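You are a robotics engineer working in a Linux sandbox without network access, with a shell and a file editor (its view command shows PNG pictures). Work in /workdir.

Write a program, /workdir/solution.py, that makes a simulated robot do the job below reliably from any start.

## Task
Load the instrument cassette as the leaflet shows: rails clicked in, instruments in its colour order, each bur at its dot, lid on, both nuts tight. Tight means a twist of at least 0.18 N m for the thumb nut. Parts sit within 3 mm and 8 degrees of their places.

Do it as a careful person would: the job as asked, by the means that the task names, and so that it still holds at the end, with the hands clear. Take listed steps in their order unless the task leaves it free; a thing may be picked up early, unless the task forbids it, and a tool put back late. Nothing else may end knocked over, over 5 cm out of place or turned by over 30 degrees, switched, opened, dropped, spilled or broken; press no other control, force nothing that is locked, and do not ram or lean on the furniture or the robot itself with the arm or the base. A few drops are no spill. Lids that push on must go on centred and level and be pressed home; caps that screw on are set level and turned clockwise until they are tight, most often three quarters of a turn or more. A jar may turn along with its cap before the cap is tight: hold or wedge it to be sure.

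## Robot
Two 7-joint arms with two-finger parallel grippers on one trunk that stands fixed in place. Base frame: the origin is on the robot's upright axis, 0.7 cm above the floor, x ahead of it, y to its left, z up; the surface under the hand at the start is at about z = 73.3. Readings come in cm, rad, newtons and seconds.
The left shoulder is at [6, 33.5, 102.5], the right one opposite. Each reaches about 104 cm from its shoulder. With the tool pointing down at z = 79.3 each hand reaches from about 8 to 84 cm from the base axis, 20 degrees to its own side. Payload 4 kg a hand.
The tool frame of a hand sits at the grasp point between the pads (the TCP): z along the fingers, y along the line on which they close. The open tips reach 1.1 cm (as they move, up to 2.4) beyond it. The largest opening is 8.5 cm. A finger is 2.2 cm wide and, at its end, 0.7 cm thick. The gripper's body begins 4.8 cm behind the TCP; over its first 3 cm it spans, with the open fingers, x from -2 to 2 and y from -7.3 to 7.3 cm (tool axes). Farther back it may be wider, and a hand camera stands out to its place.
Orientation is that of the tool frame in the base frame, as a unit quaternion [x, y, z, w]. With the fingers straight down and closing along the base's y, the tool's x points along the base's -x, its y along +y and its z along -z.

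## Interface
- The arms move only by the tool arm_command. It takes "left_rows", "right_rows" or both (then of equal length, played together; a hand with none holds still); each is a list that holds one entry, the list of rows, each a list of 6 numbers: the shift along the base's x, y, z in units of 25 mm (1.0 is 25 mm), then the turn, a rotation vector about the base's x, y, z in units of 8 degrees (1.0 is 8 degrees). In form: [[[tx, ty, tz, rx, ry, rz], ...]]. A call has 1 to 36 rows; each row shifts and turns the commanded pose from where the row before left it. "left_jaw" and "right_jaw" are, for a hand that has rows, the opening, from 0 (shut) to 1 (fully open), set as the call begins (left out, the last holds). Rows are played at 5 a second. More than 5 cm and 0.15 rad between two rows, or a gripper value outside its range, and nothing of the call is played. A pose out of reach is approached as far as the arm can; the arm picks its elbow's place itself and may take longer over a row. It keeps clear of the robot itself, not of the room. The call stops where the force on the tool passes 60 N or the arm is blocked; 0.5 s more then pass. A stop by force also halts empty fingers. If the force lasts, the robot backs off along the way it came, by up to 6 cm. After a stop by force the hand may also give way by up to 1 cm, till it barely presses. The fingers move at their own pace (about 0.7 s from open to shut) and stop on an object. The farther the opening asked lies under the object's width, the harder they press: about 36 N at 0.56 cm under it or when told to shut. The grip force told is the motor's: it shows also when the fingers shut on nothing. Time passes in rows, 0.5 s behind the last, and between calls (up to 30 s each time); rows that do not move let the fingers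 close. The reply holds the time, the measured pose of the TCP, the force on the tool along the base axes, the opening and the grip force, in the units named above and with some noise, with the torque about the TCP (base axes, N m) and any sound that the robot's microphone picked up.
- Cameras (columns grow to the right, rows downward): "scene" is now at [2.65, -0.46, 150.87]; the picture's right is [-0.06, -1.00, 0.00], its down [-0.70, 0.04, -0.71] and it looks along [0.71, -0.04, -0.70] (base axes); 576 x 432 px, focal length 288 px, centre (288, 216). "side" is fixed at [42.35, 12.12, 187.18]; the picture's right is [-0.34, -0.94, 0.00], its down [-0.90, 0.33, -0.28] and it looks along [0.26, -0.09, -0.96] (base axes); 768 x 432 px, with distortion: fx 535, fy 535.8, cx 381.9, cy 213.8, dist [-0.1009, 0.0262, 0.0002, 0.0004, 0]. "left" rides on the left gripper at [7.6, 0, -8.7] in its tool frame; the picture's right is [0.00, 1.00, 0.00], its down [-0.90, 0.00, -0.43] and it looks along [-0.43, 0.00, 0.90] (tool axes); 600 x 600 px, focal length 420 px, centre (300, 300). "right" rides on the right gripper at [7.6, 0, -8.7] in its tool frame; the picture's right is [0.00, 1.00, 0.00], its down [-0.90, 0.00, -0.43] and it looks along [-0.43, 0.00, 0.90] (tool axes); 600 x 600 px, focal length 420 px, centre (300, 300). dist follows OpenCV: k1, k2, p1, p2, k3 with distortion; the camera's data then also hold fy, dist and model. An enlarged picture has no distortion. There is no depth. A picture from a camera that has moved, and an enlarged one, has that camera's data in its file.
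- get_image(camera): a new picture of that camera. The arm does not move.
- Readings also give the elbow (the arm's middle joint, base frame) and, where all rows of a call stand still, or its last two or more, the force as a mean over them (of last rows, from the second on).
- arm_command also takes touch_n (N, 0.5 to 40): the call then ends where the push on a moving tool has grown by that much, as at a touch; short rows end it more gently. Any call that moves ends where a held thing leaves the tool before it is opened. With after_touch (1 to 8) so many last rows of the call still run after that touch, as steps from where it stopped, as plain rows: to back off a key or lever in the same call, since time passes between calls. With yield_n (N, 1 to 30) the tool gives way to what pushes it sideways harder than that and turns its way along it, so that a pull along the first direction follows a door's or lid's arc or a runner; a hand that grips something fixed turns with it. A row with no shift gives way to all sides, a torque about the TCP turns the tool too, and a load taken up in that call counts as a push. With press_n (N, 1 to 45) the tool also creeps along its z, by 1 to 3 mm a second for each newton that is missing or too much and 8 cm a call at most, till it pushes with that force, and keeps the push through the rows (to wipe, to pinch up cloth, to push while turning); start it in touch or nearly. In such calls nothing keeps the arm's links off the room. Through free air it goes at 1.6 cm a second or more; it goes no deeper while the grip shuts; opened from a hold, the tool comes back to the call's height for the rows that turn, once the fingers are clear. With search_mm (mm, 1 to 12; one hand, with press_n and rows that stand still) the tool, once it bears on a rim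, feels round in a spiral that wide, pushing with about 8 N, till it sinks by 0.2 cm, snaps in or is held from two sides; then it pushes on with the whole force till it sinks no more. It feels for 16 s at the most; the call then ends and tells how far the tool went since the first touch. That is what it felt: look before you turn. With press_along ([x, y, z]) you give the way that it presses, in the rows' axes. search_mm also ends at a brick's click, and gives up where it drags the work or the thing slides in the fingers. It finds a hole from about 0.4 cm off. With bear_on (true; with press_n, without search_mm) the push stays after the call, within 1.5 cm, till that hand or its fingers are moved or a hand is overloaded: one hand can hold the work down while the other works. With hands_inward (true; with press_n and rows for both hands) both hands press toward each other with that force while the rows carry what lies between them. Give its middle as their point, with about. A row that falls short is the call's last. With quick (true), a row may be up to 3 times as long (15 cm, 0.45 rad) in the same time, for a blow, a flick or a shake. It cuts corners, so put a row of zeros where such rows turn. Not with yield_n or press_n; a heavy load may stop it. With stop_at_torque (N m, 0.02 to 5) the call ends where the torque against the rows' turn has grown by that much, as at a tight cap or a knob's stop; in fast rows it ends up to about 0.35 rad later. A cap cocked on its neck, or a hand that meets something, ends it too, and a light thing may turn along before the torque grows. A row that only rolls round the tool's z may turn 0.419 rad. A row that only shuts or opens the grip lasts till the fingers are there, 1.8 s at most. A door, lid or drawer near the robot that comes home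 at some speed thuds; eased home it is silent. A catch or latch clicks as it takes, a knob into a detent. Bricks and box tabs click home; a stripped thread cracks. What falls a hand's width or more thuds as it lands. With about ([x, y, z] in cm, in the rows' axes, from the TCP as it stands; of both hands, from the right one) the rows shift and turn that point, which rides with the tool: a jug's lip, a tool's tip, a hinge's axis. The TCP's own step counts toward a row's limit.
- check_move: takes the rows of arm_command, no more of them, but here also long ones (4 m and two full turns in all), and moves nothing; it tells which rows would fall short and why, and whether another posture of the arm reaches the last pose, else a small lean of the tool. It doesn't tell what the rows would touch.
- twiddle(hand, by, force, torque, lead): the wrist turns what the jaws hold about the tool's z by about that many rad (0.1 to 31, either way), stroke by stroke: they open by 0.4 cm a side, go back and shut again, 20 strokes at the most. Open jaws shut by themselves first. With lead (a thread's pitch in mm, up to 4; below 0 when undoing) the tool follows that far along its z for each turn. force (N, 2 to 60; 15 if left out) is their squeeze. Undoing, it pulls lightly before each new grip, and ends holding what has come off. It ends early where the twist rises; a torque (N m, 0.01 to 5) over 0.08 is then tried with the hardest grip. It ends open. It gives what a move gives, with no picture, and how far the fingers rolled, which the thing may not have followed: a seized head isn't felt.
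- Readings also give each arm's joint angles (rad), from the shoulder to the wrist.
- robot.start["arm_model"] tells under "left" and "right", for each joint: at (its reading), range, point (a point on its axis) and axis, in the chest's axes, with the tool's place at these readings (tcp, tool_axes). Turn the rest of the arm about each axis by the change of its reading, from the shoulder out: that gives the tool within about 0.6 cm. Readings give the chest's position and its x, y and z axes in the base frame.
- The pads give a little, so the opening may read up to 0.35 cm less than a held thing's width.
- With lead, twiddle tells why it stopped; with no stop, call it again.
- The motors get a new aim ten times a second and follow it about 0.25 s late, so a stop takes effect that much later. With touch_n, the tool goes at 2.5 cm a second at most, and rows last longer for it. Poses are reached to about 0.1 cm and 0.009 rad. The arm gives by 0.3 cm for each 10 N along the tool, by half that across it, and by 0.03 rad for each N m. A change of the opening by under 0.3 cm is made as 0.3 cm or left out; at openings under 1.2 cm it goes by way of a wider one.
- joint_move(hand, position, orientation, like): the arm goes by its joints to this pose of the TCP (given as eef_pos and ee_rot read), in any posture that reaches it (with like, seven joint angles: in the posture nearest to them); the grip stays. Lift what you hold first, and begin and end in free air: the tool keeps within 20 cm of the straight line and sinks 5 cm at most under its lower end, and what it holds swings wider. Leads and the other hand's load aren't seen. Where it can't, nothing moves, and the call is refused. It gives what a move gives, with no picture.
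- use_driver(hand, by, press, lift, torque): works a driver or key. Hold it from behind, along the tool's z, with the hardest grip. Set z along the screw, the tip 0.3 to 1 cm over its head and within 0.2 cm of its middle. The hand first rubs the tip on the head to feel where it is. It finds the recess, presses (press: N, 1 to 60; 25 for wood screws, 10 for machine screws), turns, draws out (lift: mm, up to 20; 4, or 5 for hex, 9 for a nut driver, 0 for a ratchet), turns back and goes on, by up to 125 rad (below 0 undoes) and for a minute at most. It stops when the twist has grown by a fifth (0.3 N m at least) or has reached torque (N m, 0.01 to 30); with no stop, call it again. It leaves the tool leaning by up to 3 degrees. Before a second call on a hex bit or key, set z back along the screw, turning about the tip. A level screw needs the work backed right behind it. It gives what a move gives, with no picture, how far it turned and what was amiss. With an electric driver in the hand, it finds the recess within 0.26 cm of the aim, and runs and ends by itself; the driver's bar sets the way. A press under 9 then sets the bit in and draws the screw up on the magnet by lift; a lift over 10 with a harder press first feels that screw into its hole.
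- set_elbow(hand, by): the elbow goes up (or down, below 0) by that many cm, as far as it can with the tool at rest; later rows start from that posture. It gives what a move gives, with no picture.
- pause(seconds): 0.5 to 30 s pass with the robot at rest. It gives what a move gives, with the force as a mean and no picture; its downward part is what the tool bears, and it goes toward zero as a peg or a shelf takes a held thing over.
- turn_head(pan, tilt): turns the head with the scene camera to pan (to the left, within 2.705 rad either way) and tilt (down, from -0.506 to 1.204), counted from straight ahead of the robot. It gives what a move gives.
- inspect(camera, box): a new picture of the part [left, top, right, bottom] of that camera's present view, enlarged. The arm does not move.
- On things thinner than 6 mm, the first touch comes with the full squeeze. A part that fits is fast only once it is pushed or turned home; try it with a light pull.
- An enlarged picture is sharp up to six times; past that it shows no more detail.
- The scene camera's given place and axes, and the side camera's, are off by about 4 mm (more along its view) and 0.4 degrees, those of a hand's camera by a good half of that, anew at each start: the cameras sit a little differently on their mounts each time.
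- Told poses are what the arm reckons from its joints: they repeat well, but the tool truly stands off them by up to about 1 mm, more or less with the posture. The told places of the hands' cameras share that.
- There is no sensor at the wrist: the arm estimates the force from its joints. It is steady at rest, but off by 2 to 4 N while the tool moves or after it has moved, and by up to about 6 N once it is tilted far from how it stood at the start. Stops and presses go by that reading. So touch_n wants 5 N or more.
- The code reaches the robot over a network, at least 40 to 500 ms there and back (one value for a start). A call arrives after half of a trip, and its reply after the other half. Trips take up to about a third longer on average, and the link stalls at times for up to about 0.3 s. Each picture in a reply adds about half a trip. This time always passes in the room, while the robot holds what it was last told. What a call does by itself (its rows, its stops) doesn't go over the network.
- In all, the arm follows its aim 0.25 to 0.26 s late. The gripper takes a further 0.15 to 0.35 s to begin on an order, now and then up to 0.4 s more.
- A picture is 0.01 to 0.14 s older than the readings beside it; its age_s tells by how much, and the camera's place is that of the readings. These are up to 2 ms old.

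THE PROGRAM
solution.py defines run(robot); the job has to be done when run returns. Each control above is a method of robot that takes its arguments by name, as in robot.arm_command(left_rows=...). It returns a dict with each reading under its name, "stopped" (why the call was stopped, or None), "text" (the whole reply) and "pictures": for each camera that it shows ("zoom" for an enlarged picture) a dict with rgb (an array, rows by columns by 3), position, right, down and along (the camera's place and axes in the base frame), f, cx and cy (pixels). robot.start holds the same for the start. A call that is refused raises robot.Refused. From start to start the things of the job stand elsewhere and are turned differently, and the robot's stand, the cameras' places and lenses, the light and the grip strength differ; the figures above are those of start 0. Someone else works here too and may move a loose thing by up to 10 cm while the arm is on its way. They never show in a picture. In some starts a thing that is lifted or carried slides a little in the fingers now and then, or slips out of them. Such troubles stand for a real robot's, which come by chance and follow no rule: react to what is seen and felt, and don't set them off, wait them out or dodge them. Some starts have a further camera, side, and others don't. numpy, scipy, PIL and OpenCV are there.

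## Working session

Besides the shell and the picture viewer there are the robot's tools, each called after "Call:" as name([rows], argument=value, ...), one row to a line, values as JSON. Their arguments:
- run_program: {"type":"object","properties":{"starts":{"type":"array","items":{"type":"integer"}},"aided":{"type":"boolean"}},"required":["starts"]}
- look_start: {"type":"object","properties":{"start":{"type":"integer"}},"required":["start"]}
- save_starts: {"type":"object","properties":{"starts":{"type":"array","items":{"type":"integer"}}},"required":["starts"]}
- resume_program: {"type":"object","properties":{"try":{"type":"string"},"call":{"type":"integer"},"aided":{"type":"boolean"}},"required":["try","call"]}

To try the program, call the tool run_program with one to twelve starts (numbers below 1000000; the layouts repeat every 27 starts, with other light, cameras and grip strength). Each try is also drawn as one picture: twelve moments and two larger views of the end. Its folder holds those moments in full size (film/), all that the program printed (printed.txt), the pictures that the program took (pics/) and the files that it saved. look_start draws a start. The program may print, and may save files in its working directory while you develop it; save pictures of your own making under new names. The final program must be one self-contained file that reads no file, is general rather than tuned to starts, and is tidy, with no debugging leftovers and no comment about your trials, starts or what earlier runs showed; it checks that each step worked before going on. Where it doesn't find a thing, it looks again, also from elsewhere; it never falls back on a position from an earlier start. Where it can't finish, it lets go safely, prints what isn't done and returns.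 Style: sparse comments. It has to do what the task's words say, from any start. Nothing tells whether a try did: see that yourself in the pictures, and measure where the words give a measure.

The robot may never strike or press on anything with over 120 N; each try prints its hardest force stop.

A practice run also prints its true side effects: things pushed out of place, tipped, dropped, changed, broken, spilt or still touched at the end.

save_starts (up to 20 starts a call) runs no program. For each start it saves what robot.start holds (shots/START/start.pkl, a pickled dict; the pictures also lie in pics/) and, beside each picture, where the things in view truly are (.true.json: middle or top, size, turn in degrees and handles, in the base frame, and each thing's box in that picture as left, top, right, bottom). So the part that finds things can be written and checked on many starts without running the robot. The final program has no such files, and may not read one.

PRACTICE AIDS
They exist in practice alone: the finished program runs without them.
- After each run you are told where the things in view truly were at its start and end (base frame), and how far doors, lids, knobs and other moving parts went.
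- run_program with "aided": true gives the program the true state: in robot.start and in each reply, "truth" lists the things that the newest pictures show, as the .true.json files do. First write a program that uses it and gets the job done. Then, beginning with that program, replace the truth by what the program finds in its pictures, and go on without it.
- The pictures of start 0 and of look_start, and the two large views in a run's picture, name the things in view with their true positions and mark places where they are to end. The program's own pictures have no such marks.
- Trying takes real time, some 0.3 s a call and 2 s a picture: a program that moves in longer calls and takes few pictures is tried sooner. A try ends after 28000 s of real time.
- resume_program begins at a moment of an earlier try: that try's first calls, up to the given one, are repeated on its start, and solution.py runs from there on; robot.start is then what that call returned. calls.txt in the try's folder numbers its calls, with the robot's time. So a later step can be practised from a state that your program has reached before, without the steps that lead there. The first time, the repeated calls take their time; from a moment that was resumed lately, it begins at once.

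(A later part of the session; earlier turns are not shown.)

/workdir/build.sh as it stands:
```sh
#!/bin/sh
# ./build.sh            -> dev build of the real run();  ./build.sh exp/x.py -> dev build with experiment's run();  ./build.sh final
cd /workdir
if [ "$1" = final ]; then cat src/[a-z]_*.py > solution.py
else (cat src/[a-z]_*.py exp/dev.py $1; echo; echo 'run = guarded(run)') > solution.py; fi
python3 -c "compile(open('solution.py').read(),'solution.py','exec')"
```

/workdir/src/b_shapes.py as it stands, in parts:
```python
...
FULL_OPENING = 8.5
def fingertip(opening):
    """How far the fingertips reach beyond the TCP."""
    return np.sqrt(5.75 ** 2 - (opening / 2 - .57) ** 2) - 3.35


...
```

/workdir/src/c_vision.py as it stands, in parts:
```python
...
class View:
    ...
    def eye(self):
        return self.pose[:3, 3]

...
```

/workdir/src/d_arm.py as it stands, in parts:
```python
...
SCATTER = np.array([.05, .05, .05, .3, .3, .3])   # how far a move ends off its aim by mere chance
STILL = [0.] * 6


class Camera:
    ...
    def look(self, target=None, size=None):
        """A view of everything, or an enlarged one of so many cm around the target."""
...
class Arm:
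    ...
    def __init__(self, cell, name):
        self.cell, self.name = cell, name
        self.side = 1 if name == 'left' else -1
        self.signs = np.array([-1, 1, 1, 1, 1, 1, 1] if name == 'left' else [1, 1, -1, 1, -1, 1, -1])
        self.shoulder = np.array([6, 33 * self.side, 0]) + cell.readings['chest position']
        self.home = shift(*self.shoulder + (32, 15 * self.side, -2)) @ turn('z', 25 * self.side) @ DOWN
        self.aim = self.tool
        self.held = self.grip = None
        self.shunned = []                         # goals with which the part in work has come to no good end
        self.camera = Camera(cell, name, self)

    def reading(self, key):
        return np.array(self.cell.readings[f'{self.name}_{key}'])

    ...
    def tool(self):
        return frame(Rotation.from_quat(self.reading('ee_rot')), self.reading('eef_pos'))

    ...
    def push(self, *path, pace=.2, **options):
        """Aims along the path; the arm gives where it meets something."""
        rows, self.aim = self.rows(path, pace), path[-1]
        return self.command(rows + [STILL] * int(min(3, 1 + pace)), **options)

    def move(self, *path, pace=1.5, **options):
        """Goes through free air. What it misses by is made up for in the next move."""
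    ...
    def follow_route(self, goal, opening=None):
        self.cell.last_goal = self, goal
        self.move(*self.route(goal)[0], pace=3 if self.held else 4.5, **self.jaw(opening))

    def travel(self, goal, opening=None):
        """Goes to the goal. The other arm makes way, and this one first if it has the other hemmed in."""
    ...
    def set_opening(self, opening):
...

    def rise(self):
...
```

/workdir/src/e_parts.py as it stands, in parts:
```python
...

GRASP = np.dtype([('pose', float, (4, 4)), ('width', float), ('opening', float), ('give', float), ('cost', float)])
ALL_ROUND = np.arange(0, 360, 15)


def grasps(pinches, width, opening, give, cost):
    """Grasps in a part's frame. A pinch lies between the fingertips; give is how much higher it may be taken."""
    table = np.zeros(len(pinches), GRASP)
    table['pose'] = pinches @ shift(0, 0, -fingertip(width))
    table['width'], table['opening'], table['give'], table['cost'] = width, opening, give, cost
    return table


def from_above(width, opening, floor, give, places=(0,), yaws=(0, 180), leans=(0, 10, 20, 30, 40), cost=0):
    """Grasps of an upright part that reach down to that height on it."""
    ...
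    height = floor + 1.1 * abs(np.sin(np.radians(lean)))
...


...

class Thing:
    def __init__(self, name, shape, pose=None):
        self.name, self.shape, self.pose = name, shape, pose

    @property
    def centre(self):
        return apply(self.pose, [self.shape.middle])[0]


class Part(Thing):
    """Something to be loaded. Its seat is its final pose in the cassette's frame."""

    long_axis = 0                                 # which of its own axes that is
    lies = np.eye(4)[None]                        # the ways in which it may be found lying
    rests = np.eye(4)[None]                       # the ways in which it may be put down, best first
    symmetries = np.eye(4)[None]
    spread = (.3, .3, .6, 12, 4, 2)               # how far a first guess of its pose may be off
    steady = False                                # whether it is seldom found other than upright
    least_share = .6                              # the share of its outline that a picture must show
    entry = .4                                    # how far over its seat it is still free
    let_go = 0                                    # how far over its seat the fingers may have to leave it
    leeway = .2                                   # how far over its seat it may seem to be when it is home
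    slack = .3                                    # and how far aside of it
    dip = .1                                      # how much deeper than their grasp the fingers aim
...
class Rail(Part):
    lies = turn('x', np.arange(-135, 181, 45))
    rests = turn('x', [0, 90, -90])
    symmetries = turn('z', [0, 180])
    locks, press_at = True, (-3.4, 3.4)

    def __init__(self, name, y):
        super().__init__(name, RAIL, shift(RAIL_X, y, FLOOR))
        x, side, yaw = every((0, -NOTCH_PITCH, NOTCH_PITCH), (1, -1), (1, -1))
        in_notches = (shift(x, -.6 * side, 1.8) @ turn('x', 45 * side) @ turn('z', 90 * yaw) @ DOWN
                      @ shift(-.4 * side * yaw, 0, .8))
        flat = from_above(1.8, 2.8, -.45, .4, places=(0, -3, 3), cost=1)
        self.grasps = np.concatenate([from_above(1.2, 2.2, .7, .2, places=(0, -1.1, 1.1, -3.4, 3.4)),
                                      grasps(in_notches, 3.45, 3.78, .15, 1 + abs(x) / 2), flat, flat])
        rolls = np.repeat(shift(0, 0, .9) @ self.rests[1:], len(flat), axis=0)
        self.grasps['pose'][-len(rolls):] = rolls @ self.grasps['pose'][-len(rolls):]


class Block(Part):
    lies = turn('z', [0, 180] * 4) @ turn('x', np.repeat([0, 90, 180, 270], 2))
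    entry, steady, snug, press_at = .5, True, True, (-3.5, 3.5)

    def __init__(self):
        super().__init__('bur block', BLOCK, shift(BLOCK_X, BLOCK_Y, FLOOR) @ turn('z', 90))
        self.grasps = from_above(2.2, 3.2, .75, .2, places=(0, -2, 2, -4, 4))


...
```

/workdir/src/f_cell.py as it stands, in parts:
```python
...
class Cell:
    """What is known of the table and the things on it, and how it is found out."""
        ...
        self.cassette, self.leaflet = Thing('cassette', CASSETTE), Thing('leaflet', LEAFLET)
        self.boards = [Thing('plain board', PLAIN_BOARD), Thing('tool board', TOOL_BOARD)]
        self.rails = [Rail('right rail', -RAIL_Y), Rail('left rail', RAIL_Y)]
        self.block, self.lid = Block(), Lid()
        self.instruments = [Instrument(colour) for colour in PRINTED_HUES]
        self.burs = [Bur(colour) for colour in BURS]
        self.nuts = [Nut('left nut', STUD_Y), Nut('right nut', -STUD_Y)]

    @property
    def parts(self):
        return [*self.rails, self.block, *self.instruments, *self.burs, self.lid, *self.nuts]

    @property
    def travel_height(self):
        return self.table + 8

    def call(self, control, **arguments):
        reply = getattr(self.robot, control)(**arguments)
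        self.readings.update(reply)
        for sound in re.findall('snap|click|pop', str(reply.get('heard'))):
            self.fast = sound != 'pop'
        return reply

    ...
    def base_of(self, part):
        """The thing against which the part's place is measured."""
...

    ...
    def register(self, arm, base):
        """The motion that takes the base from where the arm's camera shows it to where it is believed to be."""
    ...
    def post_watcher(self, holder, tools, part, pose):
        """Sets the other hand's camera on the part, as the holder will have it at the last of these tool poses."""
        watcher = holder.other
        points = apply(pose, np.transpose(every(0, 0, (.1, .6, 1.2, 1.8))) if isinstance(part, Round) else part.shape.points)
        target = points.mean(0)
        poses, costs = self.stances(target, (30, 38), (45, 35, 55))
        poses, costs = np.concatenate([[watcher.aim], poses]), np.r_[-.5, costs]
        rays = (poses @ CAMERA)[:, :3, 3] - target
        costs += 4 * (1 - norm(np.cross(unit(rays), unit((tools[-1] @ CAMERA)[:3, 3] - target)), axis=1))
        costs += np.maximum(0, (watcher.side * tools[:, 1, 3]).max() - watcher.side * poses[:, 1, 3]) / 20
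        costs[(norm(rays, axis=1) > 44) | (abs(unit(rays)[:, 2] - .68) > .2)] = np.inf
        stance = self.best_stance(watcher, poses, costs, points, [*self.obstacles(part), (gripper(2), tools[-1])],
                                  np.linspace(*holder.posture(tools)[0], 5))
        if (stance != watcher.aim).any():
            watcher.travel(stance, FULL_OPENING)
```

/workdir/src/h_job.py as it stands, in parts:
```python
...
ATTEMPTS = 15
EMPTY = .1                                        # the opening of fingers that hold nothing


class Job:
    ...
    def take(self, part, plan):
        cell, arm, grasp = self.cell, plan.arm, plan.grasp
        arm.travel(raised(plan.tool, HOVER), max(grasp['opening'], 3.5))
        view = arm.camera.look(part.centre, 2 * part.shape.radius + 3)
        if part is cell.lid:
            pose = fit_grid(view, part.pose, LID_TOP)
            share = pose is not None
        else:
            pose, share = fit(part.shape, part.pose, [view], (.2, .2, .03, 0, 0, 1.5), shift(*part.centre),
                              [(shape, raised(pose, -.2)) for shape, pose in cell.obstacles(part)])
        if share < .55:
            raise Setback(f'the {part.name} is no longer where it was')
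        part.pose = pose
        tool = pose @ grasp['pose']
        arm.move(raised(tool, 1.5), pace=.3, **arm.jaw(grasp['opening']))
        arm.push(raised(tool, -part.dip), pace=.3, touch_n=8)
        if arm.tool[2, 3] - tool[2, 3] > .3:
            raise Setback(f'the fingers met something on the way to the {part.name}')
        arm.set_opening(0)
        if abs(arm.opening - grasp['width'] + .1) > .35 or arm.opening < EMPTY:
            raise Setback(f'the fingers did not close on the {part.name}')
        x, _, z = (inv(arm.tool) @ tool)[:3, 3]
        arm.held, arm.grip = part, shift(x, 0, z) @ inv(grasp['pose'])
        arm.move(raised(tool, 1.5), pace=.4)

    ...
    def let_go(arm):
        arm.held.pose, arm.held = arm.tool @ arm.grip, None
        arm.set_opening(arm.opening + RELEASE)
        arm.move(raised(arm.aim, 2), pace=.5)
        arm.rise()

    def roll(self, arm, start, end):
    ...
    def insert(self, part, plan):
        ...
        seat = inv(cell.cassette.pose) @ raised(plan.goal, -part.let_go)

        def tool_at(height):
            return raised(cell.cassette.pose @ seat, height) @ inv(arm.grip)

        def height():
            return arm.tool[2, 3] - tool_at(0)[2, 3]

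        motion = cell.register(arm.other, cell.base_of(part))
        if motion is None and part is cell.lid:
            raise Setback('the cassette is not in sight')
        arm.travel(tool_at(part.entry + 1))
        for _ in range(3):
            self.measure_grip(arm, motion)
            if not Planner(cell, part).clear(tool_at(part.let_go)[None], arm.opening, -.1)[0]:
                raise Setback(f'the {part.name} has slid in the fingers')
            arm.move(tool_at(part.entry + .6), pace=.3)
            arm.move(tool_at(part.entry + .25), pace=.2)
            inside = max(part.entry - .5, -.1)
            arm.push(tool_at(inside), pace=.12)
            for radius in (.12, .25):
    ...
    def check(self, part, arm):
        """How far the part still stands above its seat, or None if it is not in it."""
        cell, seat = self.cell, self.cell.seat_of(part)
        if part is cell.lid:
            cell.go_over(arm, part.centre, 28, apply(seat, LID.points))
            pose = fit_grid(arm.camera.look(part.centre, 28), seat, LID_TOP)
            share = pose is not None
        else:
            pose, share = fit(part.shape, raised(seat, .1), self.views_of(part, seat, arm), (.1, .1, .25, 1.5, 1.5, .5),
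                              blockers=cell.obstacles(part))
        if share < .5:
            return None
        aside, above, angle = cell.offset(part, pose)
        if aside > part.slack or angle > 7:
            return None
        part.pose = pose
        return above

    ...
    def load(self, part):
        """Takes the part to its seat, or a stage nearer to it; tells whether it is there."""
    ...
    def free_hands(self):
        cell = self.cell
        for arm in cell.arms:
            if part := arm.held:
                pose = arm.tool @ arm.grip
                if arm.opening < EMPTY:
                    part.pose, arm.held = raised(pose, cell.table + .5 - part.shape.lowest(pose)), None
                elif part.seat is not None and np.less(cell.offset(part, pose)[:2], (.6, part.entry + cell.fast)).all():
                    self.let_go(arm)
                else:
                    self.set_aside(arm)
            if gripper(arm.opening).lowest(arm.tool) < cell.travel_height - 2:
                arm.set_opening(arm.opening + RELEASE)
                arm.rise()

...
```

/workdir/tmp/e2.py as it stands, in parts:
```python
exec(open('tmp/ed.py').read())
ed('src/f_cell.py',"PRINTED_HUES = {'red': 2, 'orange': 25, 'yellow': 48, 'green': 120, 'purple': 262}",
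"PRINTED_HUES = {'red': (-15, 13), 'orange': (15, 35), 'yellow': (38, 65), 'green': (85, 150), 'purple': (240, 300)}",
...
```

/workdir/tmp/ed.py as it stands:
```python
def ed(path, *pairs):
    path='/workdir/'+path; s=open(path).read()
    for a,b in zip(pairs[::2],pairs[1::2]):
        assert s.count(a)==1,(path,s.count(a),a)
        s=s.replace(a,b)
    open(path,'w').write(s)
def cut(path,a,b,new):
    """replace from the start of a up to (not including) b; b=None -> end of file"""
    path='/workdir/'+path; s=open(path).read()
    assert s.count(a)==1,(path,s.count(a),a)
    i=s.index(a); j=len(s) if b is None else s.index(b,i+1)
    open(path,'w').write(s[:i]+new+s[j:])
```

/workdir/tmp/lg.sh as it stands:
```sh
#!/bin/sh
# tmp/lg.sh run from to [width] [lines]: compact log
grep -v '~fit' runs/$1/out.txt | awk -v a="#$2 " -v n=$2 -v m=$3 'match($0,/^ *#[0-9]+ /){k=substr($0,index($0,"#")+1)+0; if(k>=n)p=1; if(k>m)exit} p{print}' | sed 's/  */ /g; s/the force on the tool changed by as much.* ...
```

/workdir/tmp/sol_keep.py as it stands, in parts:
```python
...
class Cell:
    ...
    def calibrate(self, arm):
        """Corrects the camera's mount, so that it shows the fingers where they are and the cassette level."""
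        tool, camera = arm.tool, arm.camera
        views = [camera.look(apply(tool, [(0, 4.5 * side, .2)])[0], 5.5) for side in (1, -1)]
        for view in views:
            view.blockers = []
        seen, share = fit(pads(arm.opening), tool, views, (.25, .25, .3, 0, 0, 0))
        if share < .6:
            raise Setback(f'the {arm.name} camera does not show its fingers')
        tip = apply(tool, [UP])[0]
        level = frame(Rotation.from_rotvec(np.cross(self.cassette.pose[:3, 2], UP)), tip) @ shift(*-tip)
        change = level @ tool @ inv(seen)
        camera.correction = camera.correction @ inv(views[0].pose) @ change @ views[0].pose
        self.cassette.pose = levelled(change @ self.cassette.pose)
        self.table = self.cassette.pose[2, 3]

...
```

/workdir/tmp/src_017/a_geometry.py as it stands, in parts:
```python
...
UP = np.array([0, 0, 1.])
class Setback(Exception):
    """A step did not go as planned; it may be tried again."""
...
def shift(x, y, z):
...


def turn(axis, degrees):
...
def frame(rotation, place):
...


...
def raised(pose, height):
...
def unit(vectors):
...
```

```bash
cd /workdir; cp -r src tmp/src_018; cat > tmp/e1.py <<'EOF'
exec(open('tmp/ed.py').read())
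ed('src/e_parts.py',
"""GRASP = np.dtype([('pose', float, (4, 4)), ('width', float), ('opening', float), ('give', float), ('cost', float)])
""", """GRASP = np.dtype([('pose', float, (4, 4)), *((field, float) for field in ('width', 'opening', 'give', 'cost', 'shut'))])
""",
'''def grasps(pinches, width, opening, give, cost):
    """Grasps in a part's frame. A pinch lies between the fingertips; give is how much higher it may be taken."""
    table = np.zeros(len(pinches), GRASP)
    table['pose'] = pinches @ shift(0, 0, -fingertip(width))
    table['width'], table['opening'], table['give'], table['cost'] = width, opening, give, cost
    return table
''', '''def grasps(pinches, width, opening, give, cost, shut=0):
    """Grasps in a part's frame.

    A pinch lies between the fingertips, give is how much higher it may be taken, shut is the opening asked to hold it.
    """
    table = np.zeros(len(pinches), GRASP)
    for field, value in zip(GRASP.names, (pinches @ shift(0, 0, -fingertip(width)), width, opening, give, cost, shut)):
        table[field] = value
    return table
''',
'''class Thing:
''', '''def overturned(table, middle, rolls):
    """Grasps from above, measured from the part's middle, for a part that has rolled over by each of these angles."""
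    rolls, table = np.repeat(rolls, len(table)), np.tile(table, len(rolls))
    table['pose'] = shift(0, 0, middle) @ turn('x', rolls) @ table['pose']
    return table


class Thing:
''',
"""    rests = np.eye(4)[None]                       # the ways in which it may be put down, best first
""", """    rests = np.eye(4)[None]                       # how it may be put down, best first; from a slant it falls over
""",
"""    rests = turn('x', [0, 90, -90])
""", """    rests = turn('x', [0, 90, -90, 133, -133])
""",
"""        flat = from_above(1.8, 2.8, -.45, .4, places=(0, -3, 3), cost=1)
        self.grasps = np.concatenate([from_above(1.2, 2.2, .7, .2, places=(0, -1.1, 1.1, -3.4, 3.4)),
                                      grasps(in_notches, 3.45, 3.78, .15, 1 + abs(x) / 2), flat, flat])
        rolls = np.repeat(shift(0, 0, .9) @ self.rests[1:], len(flat), axis=0)
        self.grasps['pose'][-len(rolls):] = rolls @ self.grasps['pose'][-len(rolls):]
""", """        self.grasps = np.concatenate([
            from_above(1.2, 2.2, .7, .2, places=(0, -1.1, 1.1, -3.4, 3.4)),
            grasps(in_notches, 3.45, 3.78, .15, 1 + abs(x) / 2, shut=3.1),
            overturned(from_above(1.8, 2.8, -.45, .4, places=(0, -3, 3), cost=1), .9, (90, -90)),
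            overturned(from_above(1.2, 2.2, 0, .3, places=(0, -3, 3), cost=1), .9, (180,))])
""",
"""    entry, steady, snug, press_at = .5, True, True, (-3.5, 3.5)
""", """    rests = turn('x', [0, 43, -43])
    entry, steady, snug, press_at = .5, True, True, (-3.5, 3.5)
""",
"""        self.grasps = from_above(2.2, 3.2, .75, .2, places=(0, -2, 2, -4, 4))
""", """        self.grasps = np.concatenate([
            from_above(2.2, 3.2, .75, .2, places=(0, -2, 2, -4, 4)),
            overturned(from_above(1.5, 2.5, .1, .3, places=(0, -3, 3), cost=1), .75, (90, -90))])
""")
ed('src/d_arm.py',
"""STILL = [0.] * 6
""", """STILL = [0.] * 6
""",
"""        self.held = self.grip = None
""", """        self.held = self.grip = None
        self.watching = False                     # it stands where it was posted to watch the other's work
""",
"""    @property
    def other(self):
""", """    @property
    def holds(self):
        return self.opening > .1 and self.reading('grip_force') > 10

    @property
    def other(self):
""",
"""        self.cell.last_goal = self, goal
""", """        self.cell.last_goal, self.watching = (self, goal), False
""")
ed('src/f_cell.py',
"""            watcher.travel(stance, FULL_OPENING)
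""", """            watcher.travel(stance, FULL_OPENING)
        watcher.watching = True
""")
ed('src/h_job.py',
"""EMPTY = .1                                        # the opening of fingers that hold nothing
""", "",
"""        arm.set_opening(0)
        if abs(arm.opening - grasp['width'] + .1) > .35 or arm.opening < EMPTY:
""", """        arm.set_opening(grasp['shut'])
        if abs(arm.opening - grasp['width'] + .1) > .35 or not arm.holds:
""",
"""        arm.move(raised(arm.aim, 2), pace=.5)
        arm.rise()
""", """        across = arm.aim[:3, 1]
        arm.move(shift(*2 * unit(UP - across[2] * across)) @ arm.aim, pace=.5)
        arm.rise()
""",
"""        motion = cell.register(arm.other, cell.base_of(part))
        if motion is None and part is cell.lid:
            raise Setback('the cassette is not in sight')
        arm.travel(tool_at(part.entry + 1))
""", """        hover = tool_at(part.entry + 1)
        for _ in range(2):
            if not arm.other.watching:
                arm.travel(arm.home)
                cell.post_watcher(arm, np.array([arm.home, hover]), part, hover @ arm.grip)
            motion = cell.register(arm.other, cell.base_of(part))
            if motion is None and part is cell.lid:
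                raise Setback('the cassette is not in sight')
            arm.travel(hover)
            if arm.other.watching:
                break
""",
"""                if arm.opening < EMPTY:
""", """                if not arm.holds:
""")
EOF
python3 tmp/e1.py; grep -n EMPTY src/*; cat tmp/rv.py | head -80; ls runs | tail -14
```

```text
# helpers on a run's recorded fits:  R=Run('011_start1'); R.view(id); R.show([fit numbers]); R.truth(call)
import sys,pickle,glob,os,json,time
sys.path.insert(0,'/workdir/tmp')
from dv import load,mont,stack
for f in sorted(glob.glob('/workdir/src/[a-z]_*.py')): exec(open(f).read())
np.set_printoptions(precision=2, suppress=True, linewidth=200)
import warnings; warnings.filterwarnings('ignore', 'Gimbal')
def vec(T): return None if T is None else np.r_[T[:3,3],Rotation.from_matrix(T[:3,:3]).as_euler('xyz',degrees=True)].round(2)
def draw(view,items,blockers=(),crop=None,zoom=.6,dot=1):
    im=np.uint8(np.clip(view.rgb*180,0,255))[:,:,::-1].copy()
    for (shape,pose),col in zip(items,[(0,0,255),(0,255,0),(255,0,0)]*20):
        X,n,c=view.outline(shape,pose,blockers)
        for u in view.project(X): cv2.circle(im,tuple(np.int32(u.round())),dot,col,-1)
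    if crop:
        shape,pose=items[0]; u=view.project(apply(pose,shape.points)); c=(u.max(0)+u.min(0))/2; r=min(np.ptp(u,axis=0).max()*zoom+10,max(im.shape)/2)
        im=cv2.resize(cv2.getRectSubPix(im,(int(2*r),)*2,tuple(map(float,c))),(crop,crop),interpolation=cv2.INTER_AREA)
    return im
NAMES={'grey bur':'tapered bur','gold bur':'diamond bur','white bur':'ceramic bur','brown bur':'coarse sanding bur','pink bur':'fine sanding bur','black bur':'polishing bur','lid':'cassette lid','bur block':'bur block','red instrument':'blunt probe','yellow instrument':'small curette','green instrument':'groove file','purple instrument':'edge lifter','orange instrument':'packing spatula'}
def unpack(bl): return [(Shape(*p),T) for p,T in bl]
class Run:
    def __init__(s,name):
        s.dir=f'/workdir/runs/{name}'; s.L=pickle.load(open(s.dir+'/log.pkl','rb')); s.F=pickle.load(open(s.dir+'/fits.pkl','rb'))
        s.calls=[l for l in s.L if l[1] in('inspect','get_image')]
        fs=sorted(glob.glob(s.dir+'/pics/*.png'),key=lambda f:int(os.path.basename(f).split('_')[0]))
        s.files=fs[len(fs)-len(s.calls):]
        s.meta={}
        for f in s.F:
            for v in f['views']: s.meta.setdefault(v['id'],v)
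    def view(s,i):
        m=i if isinstance(i,dict) else s.meta.get(i)
        if m is None:
            cam=s.calls[i][2]['camera']; j=min((j for j in s.meta if s.calls[j][2]['camera']==cam and j>4),key=lambda j:j)
            js=[j for j in s.meta if s.calls[j][2]['camera']==cam]; j=js[min(3,len(js)-1)]
            v0=View(load(s.files[j]),s.meta[j]['white']); v=View(load(s.files[i]),s.meta[j]['white'])
            v.pose=v.pose@inv(v0.pose)@s.meta[j]['pose']; st=s.calls[i][4]
            v.blockers=[(gripper(st[h+'_gripper_width']),frame(Rotation.from_quat(st[h+'_ee_rot']),st[h+'_eef_pos'])) for h in('left','right')]
            return v
        v=View(load(s.files[m['id']]),m['white'],unpack(m['blockers'])); v.pose=m['pose']; return v
    def args(s,n):
        f=s.F[n]; return dict(shape=Shape(*f['shape']),pose=f['pose'],views=[s.view(v) for v in f['views']],spread=f['spread'],axes=f['axes'],blockers=unpack(f['blockers']))
    def ims(s,n,size=400,zoom=.6,start=True):
        a=s.args(n); return [draw(v,[(a['shape'],s.F[n]['out'][0])]+[(a['shape'],a['pose'])]*start,a['blockers'],size,zoom) for v in a['views']]
    def raw(s,i,size=400): return cv2.resize(cv2.imread(s.files[i]),(size,size),interpolation=cv2.INTER_AREA)
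    def truth(s,call=10**9):
        T={}
        for l in s.L:
            if l[0]>call: break
            N={}
            if l[1] in('inspect','get_image'):
                for x in l[4].get('truth') or []: N.setdefault(x['name'],[]).append(x)
            T.update(N)
        return T
def story(name,thing):
    R=Run(name); last=None
    for l in R.calls:
        s=str([(t['centre'],t['yaw'],t['tilt']) for t in l[4].get('truth') or [] if t['name']==thing])
        if s!=last and s!='[]': print(' ',l[0],s); last=s
def pics(R,a,b): return [i for i,l in enumerate(R.calls) if a<=l[0]<=b]
def takes(R,a,b): return [n for n,f in enumerate(R.F) if a<=f['call']<=b and f.get('spread')==(.2,.2,.03,0,0,1.5)]
def stub(R,call):
    """a Cell as after the survey"""
    class Rb: start=R.L[call-1][4]
    c=Cell(Rb); c.surveyed=True
    c.cassette.pose=levelled([f for f in R.F if f.get('grid')==FLOOR and f['out'] is not None and f['call']<=call][-1]['out']); c.table=c.cassette.pose[2,3]
    W=[f for f in R.F if 'shape' in f and f['shape'][0][0]=='wood' and f['call']<=call]
    c.boards[0].pose=[f for f in W if len(f['shape'])==1][0]['out'][0]; c.boards[1].pose=[f for f in W if len(f['shape'])>1][-1]['out'][0]
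    return c
017_start52
017_start53
018_start30
018_start33
018_start36
018_start39
018_start40
018_start42
018_start43
018_start45
018_start46
018_start50
018_start52
018_start55
```

```bash
cd /workdir; cat src/c_vision.py
```

```text
# ---------------------------------------------------------------- vision

# Bounds of hue, saturation and value, once the table top has been scaled to white. Gold has a second set for its glint.
COLOURS = {
    'teal': (170, 196, .35, 1, .1, 2), 'blue': (208, 232, .3, 1, .15, 2), 'green': (95, 130, .22, 1, .15, 2),
    'purple': (255, 295, .18, 1, .2, 2), 'red': (-8, 7, .42, 1, .3, 2), 'orange': (19, 30, .57, 1, .55, 2),
    'yellow': (43, 56, .48, 1, .45, 2), 'pink': (322, 352, .22, .6, .4, 2),
    'gold': [(37, 50, .55, 1, .35, 2), (46, 62, .33, 1, .9, 2)],
    'brown': (6, 19, .38, .75, .2, .9), 'wood': (24, 40, .2, .65, .25, 2), 'black': (-99, 459, 0, .4, 0, .38),
    'grey': (-99, 459, 0, .3, .4, 1), 'white': (-99, 459, 0, .16, .8, 2), 'steel': (-99, 459, 0, .3, .15, 2),
    'any': (-99, 459, 0, 1, 0, 2), 'mark': (-99, 459, 0, 1, 0, 2),
}
RANDOM = np.random.default_rng(0)


def likeness(rgb, colour, shaded=False):
    """How much each pixel looks like the colour, from 0 to 1."""
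    hsv, like = cv2.cvtColor(rgb, cv2.COLOR_RGB2HSV), 0
    for low, high in np.float32(COLOURS[colour]).reshape(-1, 3, 2).swapaxes(1, 2):
        low[2] *= not shaded
        off = hsv - (low + high) / 2
        off[..., 0] = (off[..., 0] + 180) % 360 - 180
        like = np.clip((1 + ((high - low) / 2 - abs(off)) / np.float32([4, .08, .12])).min(-1), like, 1)
    return like * (rgb[..., 0] > 0)


def table_colour(picture):
    pixels = picture['rgb'][::4, ::4].reshape(-1, 3).astype(float)
    return np.median(pixels[(np.ptp(pixels, axis=1) < .2 * pixels.max(1)) & (pixels.max(1) > 90)], axis=0)


class View:
    """A picture with its camera, and the shapes that may stand in the way."""

    def __init__(self, picture, white, blockers=()):
        axes = np.transpose([picture[key] for key in ('right', 'down', 'along')])
        self.pose = frame(Rotation.from_matrix(axes), picture['position'])
        self.focal, self.centre = picture['f'], np.array([picture['cx'], picture['cy']]) - .5
        self.rgb = cv2.GaussianBlur(np.float32((picture['rgb'] + 1.) / white), (0, 0), .8)
        self.rgb /= np.clip(np.percentile(self.rgb[::8, ::8].max(2), 65), .7, 1.3)
        self.blockers = list(blockers)

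    @property
    def eye(self):
        return self.pose[:3, 3]

    def project(self, points):
        local = apply(inv(self.pose), points)
        return self.focal * local[..., :2] / np.maximum(local[..., 2:], .1) + self.centre

    def scale(self, point):
        """Pixels per cm at that point."""
        return self.focal / norm(point - self.eye)

    def sample(self, pixels, image=None):
        return cv2.remap(self.rgb if image is None else image, np.float32(pixels), None, cv2.INTER_LINEAR)

    def shows(self, points, blockers=()):
        pixels = self.project(points)
        shown = ((pixels > 5) & (pixels < np.array(self.rgb.shape[1::-1]) - 6)).all(1)
        for shape, pose in [*self.blockers, *blockers]:
            shown &= ~shape.hides(pose, self.eye, points)
        return shown

    def without(self, things):
        """A copy in which the hands and these shapes are blacked out."""
        view = copy.copy(self)
        view.rgb = self.rgb.copy()
        for shape, pose in [*self.blockers, *things]:
            for _, corners in shape.pieces:
                if apply(inv(self.pose) @ pose, corners)[:, 2].min() > 3:
                    cv2.fillConvexPoly(view.rgb, cv2.convexHull(np.int32(self.project(apply(pose, corners)))), 0)
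        return view

    def moved(self, motion):
        view = copy.copy(self)
        view.pose, view.blockers = motion @ self.pose, [(shape, motion @ pose) for shape, pose in self.blockers]
        return view

    def flatten(self, plane, reach, scale):
        """The picture laid on the plane: rows run along its x, columns along its y, from -reach on."""
        steps = np.array([[0, 1 / scale, -reach], [1 / scale, 0, -reach], [0, 0, 0], [0, 0, 1]])
        lens = np.array([[self.focal, 0, self.centre[0], 0], [0, self.focal, self.centre[1], 0], [0, 0, 1, 0]])
        return cv2.warpPerspective(self.rgb, lens @ inv(self.pose) @ plane @ steps, (int(2 * reach * scale),) * 2,
                                   flags=cv2.WARP_INVERSE_MAP | cv2.INTER_LINEAR)

    def footprint(self, height):
        """The level frame at which the camera looks, and about how far around it the picture goes."""
        ray = self.pose[:3, :3] @ [*(np.array(self.rgb.shape[1::-1]) / 2 - self.centre) / self.focal, 1]
        depth = (height - self.eye[2]) / ray[2]
        return shift(*self.eye + depth * ray), .62 * depth * self.rgb.shape[1] / self.focal

    def outline(self, shape, pose, blockers):
        """Visible points on the shape's outline, with their outward normals and colours."""
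        body = np.zeros(self.rgb.shape[:2], np.uint8)
        spacing = max(3, shape.radius * self.scale(pose[:3, 3]) / 40)
        parts = []
        for colour, corners in shape.pieces:
            if colour:
                corners = apply(pose, corners)
                pixels = self.project(corners)
                ring = cv2.convexHull(np.float32(pixels), returnPoints=False)[:, 0]
                cv2.fillConvexPoly(body, np.int32(pixels[ring].round()), 1)
                ring = np.r_[ring, ring[0]]
                steps = np.diff(pixels[ring], axis=0)
                run = np.r_[0, np.cumsum(norm(steps, axis=1))]
                ticks = np.arange(0, .999 * run[-1], max(spacing, run[-1] / 500))
                parts.append((np.transpose([np.interp(ticks, run, c) for c in corners[ring].T]),
                              unit(steps[np.searchsorted(run, ticks, 'right') - 1])[:, ::-1] * (1, -1),
                              [colour] * len(ticks)))
        points, normals, colours = map(np.concatenate, zip(*parts))
        free = (self.sample([self.project(points) + 2.5 * normals], body)[0] == 0) | (colours == 'mark')
        keep = free & self.shows(points, blockers)
        return points[keep], normals[keep], colours[keep]

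    def tint(self, point, radius):
        """The median colour around a point."""
        around = np.transpose(every(*[np.linspace(-.7, .7, 7) * radius * self.scale(point)] * 2))
        return np.median(self.sample([self.project([point]) + around]), axis=1, keepdims=True)

    def edges(self, points, normals, colours, span):
        """Along each normal: edges with the colour on their inside, and the same less if it goes on outside."""
        lines = self.project(points)[:, None] + np.arange(-span, span + 1)[:, None] * normals[:, None]
        aside = 1.5 * normals[:, None, ::-1] * (1, -1)
        left, right = self.sample(lines + aside), self.sample(lines - aside)
        rgb = (left + right + self.sample(lines)) / 3
        across, along = norm(np.gradient(rgb, axis=1), axis=2), norm(left - right, axis=2) / 3
        strength = np.maximum(across - .7 * along - .004, 0) / (across + .02)
        strength *= across >= ndimage.maximum_filter1d(across, 3)
        like = np.zeros_like(strength)
        for colour in set(colours):
            own = colours == colour
            like[own] = likeness(rgb[own], 'steel' if colour in ('grey', 'white') else colour, shaded=True)
        strength *= .1 + .9 * np.maximum(np.roll(like, 2, 1), np.roll(like, 5, 1))
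        return strength, strength * (1 - .6 * np.roll(like, -3, 1))


def fit(shape, pose, views, spread, axes=None, blockers=()):
    """The pose near this one whose outline lies best on the views' edges, and the share of it that does.

    spread holds the likely shifts along, and turns about, the axes of a frame (the shape's own if none).
    """
    axes = pose @ shift(*shape.middle) if axes is None else axes
    spread, best, share = np.array(spread, float), np.zeros(6), 0

    def motion(step):
        return axes @ nudge(step * spread) @ inv(axes)

    for width in (1, .3, .08):
        moves = [motion(best + .01 * step) @ inv(motion(best)) for step in np.eye(6)]
        seen = [(view, *view.outline(shape, motion(best) @ pose, blockers)) for view in views]
        seen = [entry for entry in seen if len(entry[1]) > 5]
        if not seen:
            return pose, 0
        slopes = np.float32(np.hstack([
            [((view.project(apply(move, points)) - view.project(points)) * normals).sum(1) * 100 for move in moves]
            for view, points, normals, _ in seen]))
        sway = norm(slopes, axis=0) * width
        span = int(min(3 * sway.max(), 150)) + 10
        found, merit = map(np.vstack, zip(*(view.edges(*outline, span) for view, *outline in seen)))
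        merit[:, :6] = merit[:, -6:] = 0
        starts = np.int32(np.arange(len(merit)) * merit.shape[1])

        def look_up(table, steps):
            return table.take(starts + np.clip(np.float32(steps) @ slopes + span + .5, 0, 2 * span).astype(np.int32))

        cloud = np.vstack([np.zeros(6), RANDOM.normal(size=(int(600 + 2400 * width), 6)) * width])
        for generation in range(7):
            blur = int(max(3, .5 * np.median(sway) * .7 ** generation)) | 1
            table = ndimage.uniform_filter1d(ndimage.maximum_filter1d(merit, blur), blur)
            score = look_up(table, cloud).mean(1) - .003 * ((best + cloud) ** 2).sum(1)
            elite = cloud[np.argsort(-score)[:50]]
            a, b, c = elite[RANDOM.integers(50, size=(3, 450))]
            cloud = np.vstack([elite, a + (b - c) * RANDOM.uniform(.1, .7, (450, 1))])
        best = best + elite[0]
        slack = int(max(1.5, .04 * seen[0][0].scale(pose[:3, 3])) + .5)
        share = np.minimum(look_up(ndimage.maximum_filter1d(found, 2 * slack + 1), elite[:1]) / .3, 1).mean()
    return motion(best) @ pose, share


def best_of(fits):
    return max(fits, key=lambda result: result[1])


def find_dots(view, plane, reach):
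    """Round dark dots on the plane, as points in space."""
    scale = 20
    grey = cv2.GaussianBlur(np.log(view.flatten(plane, reach, scale).mean(2) + .05), (0, 0), .09 * scale)
    gx, gy = np.gradient(grey)
    (xx, xy), yy = np.gradient(gx), np.gradient(gy, axis=1)
    mean, skew = (xx + yy) / 2, np.hypot((xx - yy) / 2, xy)
    i, j = np.nonzero((mean == ndimage.maximum_filter(mean, 9)) & (mean > .01) & (skew < .25 * mean))
    places = np.c_[i - gx[i, j] / xx[i, j], j - gy[i, j] / yy[i, j]] / scale - reach
    return apply(plane, np.c_[places, 0 * i])


def fit_grid(view, pose, height, reach=13):
    """The pose of a thing that bears the dot grid at that height, or None.

    Of the ways in which the grid covers the dots equally well, the one nearest to the given pose is taken.
    """
    plane = pose @ shift(0, 0, height)
    dots = find_dots(view, plane, reach)
    places = apply(inv(plane), dots) @ [1, 1j, 0]
    pairs = cKDTree(dots).query_pairs(1.2 * DOT_PITCH, output_type='ndarray')
    links = places[pairs[:, 0]] - places[pairs[:, 1]]
    if len(links) < 25:
        return None
    way = np.exp(1j * np.angle((links ** 4).sum()) / 4)
    even = (abs(np.angle((links / way) ** 4)) < .5) & (abs(abs(links) / np.median(abs(links)) - 1) < .1)
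    dots = dots[np.unique(pairs[even])]
    if len(dots) < 25:
        return None
    pixels = view.project(dots)
    dots = view.eye + (dots - view.eye) * DOT_PITCH / abs(links[even]).mean()
    crowd = cKDTree(dots).query_ball_point(dots, 2.5, return_length=True)
    seed = dots[np.argmax(crowd - norm(dots - plane[:3, 3], axis=1))]
    start = lattice = shift(*seed - plane[:3, 3]) @ plane @ turn('z', np.angle(way, deg=True))
    for radius, slack in ((2.5, .2), (5, .2), (9, .15), (22, .12), (22, .05)):
        eye, local = apply(inv(lattice), [view.eye]), apply(inv(lattice), dots)
        local = eye + (local - eye) * eye[:, 2:] / (eye - local)[:, 2:]
        cells = np.round(local / DOT_PITCH)
        used = (norm(local - cells * DOT_PITCH, axis=1) < slack) & (norm(local, axis=1) < radius)

        def errors(step):
            seen = view.project(apply(start @ nudge(step), cells[used] * DOT_PITCH))
            return np.r_[(seen - pixels[used]).ravel(), step * (.1, .1, .5, .5, .5, .1)]

        lattice = start @ nudge(least_squares(errors, np.zeros(6), loss='soft_l1', f_scale=.3).x)
    if used.sum() < 25:
        return None
    quarter, i, j = every((0, 90, 180, 270), np.arange(-12.5, 13), np.arange(-12.5, 13))
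    options = lattice @ shift(i * DOT_PITCH, j * DOT_PITCH, -height) @ turn('z', quarter)
    halves = np.where(quarter[:, None] % 180, DOT_COUNT[::-1], DOT_COUNT) / 2
    covered = (abs(cells[used, None, :2] - np.c_[i, j]) < halves).all(2).sum(0)
    distance, angle = apart(options, pose)
    return options[np.argmax(covered - np.minimum(2 * distance, 1.5) - .3 * distance - .05 * angle)]


def spot_patches(view, shape, height):
    """Level frames on the patches that have about the shape's colour and size, x along their length."""
    scale, colour = 8, shape.pieces[0][0]
    size = np.ptp(np.vstack([points for c, points in shape.pieces if c == colour]), axis=0).max()
    plane, reach = view.footprint(height)
    mask = np.uint8(likeness(view.flatten(plane, reach, scale), colour) > .5)
    mask = cv2.morphologyEx(cv2.medianBlur(mask, 3), cv2.MORPH_OPEN, np.ones((3, 3)))
    spots = []
    for contour in cv2.findContours(mask, cv2.RETR_EXTERNAL, cv2.CHAIN_APPROX_SIMPLE)[0]:
        (y, x), sides, angle = cv2.minAreaRect(contour)
        length, width = max(sides) / scale, min(sides) / scale
        if .65 * size < length < size + 3 and .5 < width < 4.5:
            yaw = (90 if sides[0] > sides[1] else 0) - angle
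            spots.append(plane @ shift(x / scale - reach, y / scale - reach, 0) @ turn('z', yaw))
    return spots


def spot_burs(view, shape, height):
    """Level frames on what looks most like this bur lying down, x from its shank to its head."""
    scale, colour, radius = 16, shape.pieces[0][0], shape.halves[0, 0] - .03
    plane, reach = view.footprint(height)
    spots = []
    for yaw in np.arange(0, 180, 7.5):
        turned = plane @ turn('z', yaw)
        flat = view.flatten(turned, reach, scale)
        along, across = (np.sqrt(cv2.transform(cv2.Sobel(flat, -1, *order, scale=1 / 8) ** 2, np.ones((1, 3))))
                         for order in ((0, 1), (1, 0)))
        sides = cv2.blur(cv2.dilate(np.maximum(across - along - .004, 0) / (across + .03), np.ones((1, 3))), (1, 17))
        ends = cv2.blur(cv2.dilate(np.maximum(along - .4 * across - .004, 0) / (along + .03), np.ones((5, 1))), (5, 1))
        body = cv2.blur(likeness(flat, colour), (9, 15))

        def at(image, x, y):
            return np.roll(image, (-round(x * scale), -round(y * scale)), (0, 1))

        for way in (1, -1):
            score = at(body, .9 * way, 0) ** 3 * (1 - .7 * at(sides, -2.6 * way, 0))
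            for side in (1, -1):
                shank = at(sides, -.4 * way, .15 * side) * at(sides, -1.1 * way, .15 * side)
                head = at(ends, .2 * way, .3 * side) * at(ends, 1.65 * way, .15 * side)
                score *= at(sides, .9 * way, radius * side) * np.sqrt((shank + .01) * (head + .02))
            for _ in range(3):
                i, j = np.unravel_index(score.argmax(), score.shape)
                spots.append((score[i, j], turned @ shift(i / scale - reach, j / scale - reach, 0)
                              @ turn('z', 90 - 90 * way)))
                score[max(i - scale, 0):i + scale, max(j - scale, 0):j + scale] = 0
    least, best = max(.0002, .1 * max(score for score, _ in spots)), []
    for score, spot in sorted(spots, key=lambda entry: -entry[0]):
        if score > least and len(best) < 8 and all(np.greater(apart(spot, other), (1, 60)).any() for other in best):
            best.append(spot)
    return best


def spot_upright(view, shape, board):
    """Poses at which this bur may stand at the board's rack: in its six holes, and where its colour stands out."""
    poses = board @ shift(*every(RACK_X + .3 * np.arange(-7, 8), .3 * np.arange(-46, 47), .8))
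    heads = view.project(apply(poses, shape.centres[:1])).reshape(15, -1, 2)
    like = likeness(view.sample(heads), shape.pieces[0][0])
    score = ndimage.gaussian_filter(like, 1) - ndimage.gaussian_filter(like, (1, 4))
    likely = (score == ndimage.maximum_filter(score, 7)) & (score > .2)
    likely[7, 11::14] = True
    return poses[likely.ravel()]
```

```bash
cd /workdir; cat > tmp/sh.py <<'EOF'
import pickle,glob,collections,numpy as np
D=collections.defaultdict(list)
for d in sorted(glob.glob('runs/01[78]_*')):
    try: F=pickle.load(open(d+'/fits.pkl','rb'))
    except Exception as e: continue
    for n,f in enumerate(F):
        if f.get('spread')==(.1,.1,.25,1.5,1.5,.5):
            c=f['shape'][0][0]; k={'teal':'rail','blue':'block' if len(f['shape'])>3 else 'nut'}.get(c,'instr' if c in('red','orange','yellow','green','purple') else 'bur')
            D[k].append((round(float(f['out'][1]),2),len(f['views']),d[5:].replace('start',''),n))
for k,v in D.items():
    v.sort(); s=np.array([a[0] for a in v]); print(k,len(v),np.percentile(s,[5,25,50]),'single',sum(a[1]==1 for a in v)); print('   ',v[:9])
EOF
python3 tmp/sh.py; tmp/lg.sh 018_start39 478 500 170 50; grep -n "^48[0-9]\|^49[0-5]" runs/018_start39/calls.txt | cut -c1-120
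```

```text
rail 75 [0.66  0.755 0.81 ] single 6
    [(0.31, 1, '018_52', 279), (0.4, 1, '017_52', 270), (0.53, 1, '018_52', 276), (0.66, 2, '017_39', 242), (0.66, 2, '017_49', 220), (0.7, 2, '017_45', 625), (0.7, 2, '018_33', 298), (0.72, 2, '017_45', 591), (0.72, 2, '017_45', 656)]
block 44 [0.8015 0.97   0.98  ] single 0
    [(0.68, 2, '018_40', 379), (0.69, 2, '018_40', 382), (0.8, 2, '018_40', 373), (0.81, 2, '018_40', 376), (0.92, 2, '018_55', 852), (0.95, 2, '017_51', 662), (0.95, 2, '017_53', 623), (0.95, 2, '018_42', 780), (0.96, 2, '017_42', 733)]
instr 200 [0.8595 0.9    0.94  ] single 0
    [(0.72, 2, '018_55', 861), (0.78, 2, '018_55', 858), (0.8, 2, '018_46', 658), (0.82, 2, '018_42', 454), (0.83, 2, '017_42', 742), (0.84, 2, '017_13', 556), (0.84, 2, '018_39', 419), (0.84, 2, '018_55', 864), (0.85, 2, '017_13', 553)]
bur 233 [0.75 0.91 0.98] single 5
    [(0.04, 1, '018_50', 629), (0.68, 2, '018_36', 602), (0.71, 2, '018_45', 610), (0.73, 2, '017_52', 937), (0.73, 2, '018_42', 801), (0.74, 2, '017_51', 683), (0.74, 2, '017_53', 620), (0.74, 2, '017_53', 644), (0.75, 2, '017_13', 568)]
nut 75 [0.82  0.855 0.88 ] single 4
    [(0.76, 2, '017_13', 608), (0.78, 2, '017_39', 1446), (0.81, 2, '018_55', 961), (0.82, 2, '017_42', 794), (0.82, 2, '017_51', 723), (0.83, 2, '017_13', 605), (0.83, 2, '017_49', 611), (0.83, 2, '018_45', 722), (0.83, 2, '018_50', 934)]
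 #478 720s r rows=3 jaw=0.16 [63.64 -3.94 78.61] F [ 0.3 -0.2 0.3] w 1.41 0.0
 #479 722s r rows=6 [63.64 -3.95 80.56] F [-0.9 0.2 -0.8] w 1.41 0.1
 #480 723s r rows=5 [63.63 -3.9 83.89] F [ 0.8 2.1 -0.9] w 1.41 0.1
 > secure white bur right
 > check white bur right
 > offset white bur
 < offset [0.20,0.01,2.53] 0.0s
 < check 0.01 3.2s
 < secure True 3.2s
 < load True 47.6s
 > load brown bur
 > examine brown bur
 #485 727s r rows=13 jaw=1.00 [ 68.08 -32.12 87.75] F [ 1.2 -0.3 -0.1] w 8.51 0.1
 > offset brown bur
 < offset [31.07,-0.02,0.14] 0.0s
 #488 730s r rows=6 [ 79.06 -30.99 87.72] F [-0.1 -0.2 0.2] w 8.51 0.0
 > offset brown bur
 < offset [31.08,-0.09,0.12] 0.0s
 < examine True 8.9s
 > offset brown bur
 < offset [31.10,-0.02,0.36] 0.0s
 > best
 < best Plan(right c0.0 w1.3 g<0.00 -0.00 4.40 |180.0 0.0 180.0> t<73.36 -33.53 78.58 |-180.0 -0.4 -124.9> to<63.17 -4.16 79.00 |-180.0 0.0 -93.8>) 0.1s
 > post_watcher right brown bur
 > take brown bur
 #490 736s r rows=18 jaw=0.41 [ 73.36 -33.5 81.08] F [-0.6 -0.7 0.6] w 3.55 0.1
 #492 737s r rows=5 jaw=0.27 [ 73.35 -33.59 80.09] F [0.2 1.5 2.2] w 2.37 0.1
 #493 739s r rows=7 touch_n=8 [ 73.35 -33.59 78.41] F [-0.6 1.7 0.1] w 2.37 0.0
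 #494 741s r rows=3 jaw=0.00 [ 73.38 -33.6 78.42] F [0. 0.8 1.7] w 1.29 38.2
 #495 743s r rows=6 [ 73.34 -33.57 80.05] F [ 0.6 0.6 -4.7] w 1.29 38.8
 > insert brown bur
 #497 744s r rows=17 [ 73.35 -33.62 80.98] F [-0.9 1.7 0. ] w 0.0 31.1 STOP 1 (right hand): the held thing left the tool
 !! Setback STOP 1 (right hand): the held thing left the tool
 #498 745s r rows=3 jaw=0.05 [ 73.32 -33.59 80.93] F [-0.7 1.1 -0.5] w 0.41 0.1
 #499 746s r rows=4 [ 73.39 -33.63 83.75] F [-0.3 1.3 -0.2] w 0.41 0.0
 #500 750s r rows=12 jaw=1.00 [55.85 0.94 93.23] F [0.2 0.9 0.7] w 8.51 0.1
 grid670 V201 <57.15 -4.24 73.38 |0.1 0.1 11.0> d<-0.12 0.04 -0.02 |0.1 0.1 -0.2>
 > load brown bur
 > examine brown bur
480:480 723.4 s arm_command
481:481 723.5 s inspect
482:482 723.6 s inspect
483:483 723.8 s inspect
484:484 724.0 s inspect
485:485 727.3 s arm_command
486:486 727.4 s inspect
487:487 727.5 s get_image
488:488 729.8 s arm_command
489:489 729.9 s inspect
490:490 735.5 s arm_command
491:491 735.6 s inspect
492:492 737.3 s arm_command
493:493 739.3 s arm_command
494:494 741.1 s arm_command
495:495 742.9 s arm_command
```

```bash
cd /workdir; python3 - <<'EOF'
exec(open('tmp/ed.py').read())
ed('src/h_job.py', """        if share < .5:
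            return None
        aside""", """        if share < .6:
            return None
        aside""")
EOF
cat > exp/stuck0.py <<'EOF'
def tell(c, tag):
    r = c.call('get_image', camera='scene')
    T = {x['name']: x for x in r['truth']}
    a = c.arms[1]
    print(tag, [(T[n]['centre'], T[n]['yaw'], T[n]['tilt']) for n in T if 'coarse' in n or ('board' in n and T[n]['centre'][1] < -10)], a.tool[:3, 3], a.reading('contact_force'), a.reading('ft_torque'), a.opening)
EOF
cat exp/stuck0.py > exp/x.py; cat >> exp/x.py <<'EOF'
def run(robot):
    c = Cell(robot); a = c.arms[1]
    r = c.call('get_image', camera='scene'); print([x['name'] for x in r['truth']])
    tell(c, 'start')
    a.set_opening(0); T = a.aim
    for h in (.1, .2, .3, .5, .7, 1, 1.5):
        a.push(raised(T, h) @ turn('z', 45), raised(T, h) @ turn('z', -45), raised(T, h), pace=1.5)
        tell(c, f'twist {h}')
    a.camera.look(); c.head.look(T[:3, 3], 20)
EOF
./build.sh exp/x.py
```

```text
(no output)
```

Call:
resume_program(try="018_start39", call=493, aided=true)

```text
start 39: the program ran to its end; ended at 755 s after 8 calls; force stops 0; side effects: none; picture: runs/019_start39/film.png
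truly, at the start (base frame, cm): instrument cassette middle [57.1, -4.3, 75.1], turned -79.0 degrees; tapered bur middle [71.1, -28.1, 74.7], turned -5.0 degrees; diamond bur middle [79.1, -49.4, 73.8], turned 55.0 degrees; ceramic bur middle [71.8, -41.8, 74.5], turned -174.0 degrees; coarse sanding bur middle [73.4, -33.5, 76.0], turned 6.0 degrees; fine sanding bur middle [76.7, -26.6, 73.9], turned -4.0 degrees; polishing bur middle [69.5, -38.7, 74.6], turned 0.0 degrees; bur block middle [60.8, -49.6, 74.7], turned 32.0 degrees; blunt probe middle [59.1, -31.5, 75.3], turned -88.0 degrees; small curette middle [67.1, -31.3, 75.3], turned -88.0 degrees; groove file middle [51.1, -31.8, 75.3], turned -88.0 degrees; edge lifter middle [63.1, -31.4, 75.3], turned -88.0 degrees; packing spatula middle [55.1, -31.7, 75.3], turned -88.0 degrees; cassette lid middle [65.7, 26.9, 76.7], turned -92.0 degrees; silicone rail middle [49.0, 33.7, 74.7], turned -154.0 degrees; silicone rail middle [54.6, 30.8, 75.0], turned -2.0 degrees
truly, at the end (base frame, cm): instrument cassette middle [57.2, -4.2, 75.1], turned -79.0 degrees; tapered bur middle [61.9, 2.1, 75.9], turned -108.0 degrees; coarse sanding bur middle [71.6, -34.6, 75.9], turned -7.0 degrees; fine sanding bur middle [77.3, -26.7, 73.9], turned -5.0 degrees; bur block middle [63.0, -3.5, 74.6], turned -79.0 degrees; blunt probe middle [51.1, -5.3, 75.0], turned -79.0 degrees; small curette middle [53.4, -5.0, 75.1], turned -79.0 degrees; groove file middle [55.5, -4.4, 75.0], turned -79.0 degrees; edge lifter middle [57.7, -4.0, 75.0], turned -79.0 degrees; packing spatula middle [60.0, -3.7, 75.0], turned -79.0 degrees; cassette lid middle [65.7, 26.9, 76.7], turned -92.0 degrees; silicone rail middle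 [56.3, -8.4, 74.7], turned 101.0 degrees; silicone rail middle [54.8, -0.6, 74.7], turned -79.0 degrees; thumb nut middle [49.3, 17.5, 76.1], turned 178.0 degrees; thumb nut middle [54.3, 17.3, 76.1], turned 178.0 degrees; cassette right board middle [60.4, -33.6, 74.3], turned -101.0 degrees
['instrument cassette', 'tapered bur', 'diamond bur', 'ceramic bur', 'coarse sanding bur', 'fine sanding bur', 'polishing bur', 'bur block', 'blunt probe', 'small curette', 'groove file', 'edge lifter', 'packing spatula', 'cassette lid', 'silicone rail', 'silicone rail']
start [([73.4, -33.5, 76.0], 5.0, 0)] [ 73.36 -33.59  78.42] [-0.6  1.7  0.1] [-0.29 -0.07 -0.04] 2.37
twist 0.1 [([73.1, -34.0, 75.9], -7.0, 1)] [ 73.32 -33.56  78.47] [0.6 1.  0. ] [-0.03 -0.4   0.07] 1.29
twist 0.2 [([72.8, -34.2, 75.9], -8.0, 0)] [ 73.37 -33.57  78.58] [ 1.5 -1.1 -1.9] [0.25 0.17 0.02] 1.29
   return self.command(rows + [STILL] * int(min(3, 1 + pace)), **options)
           ~~~~~~~~~~~~^^^^^^^^^^^^^^^^^^^^^^^^^^^^^^^^^^^^^^^^^^^^^^^^^^^
  File "solution.py", line 716, in command
    raise Setback(reply['stopped'] or f'the {self.name} arm does not reach there')
<run_path>.Setback: stopped in row 11 (right hand): the held thing left the tool; the commanded pose is now the measured one
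```

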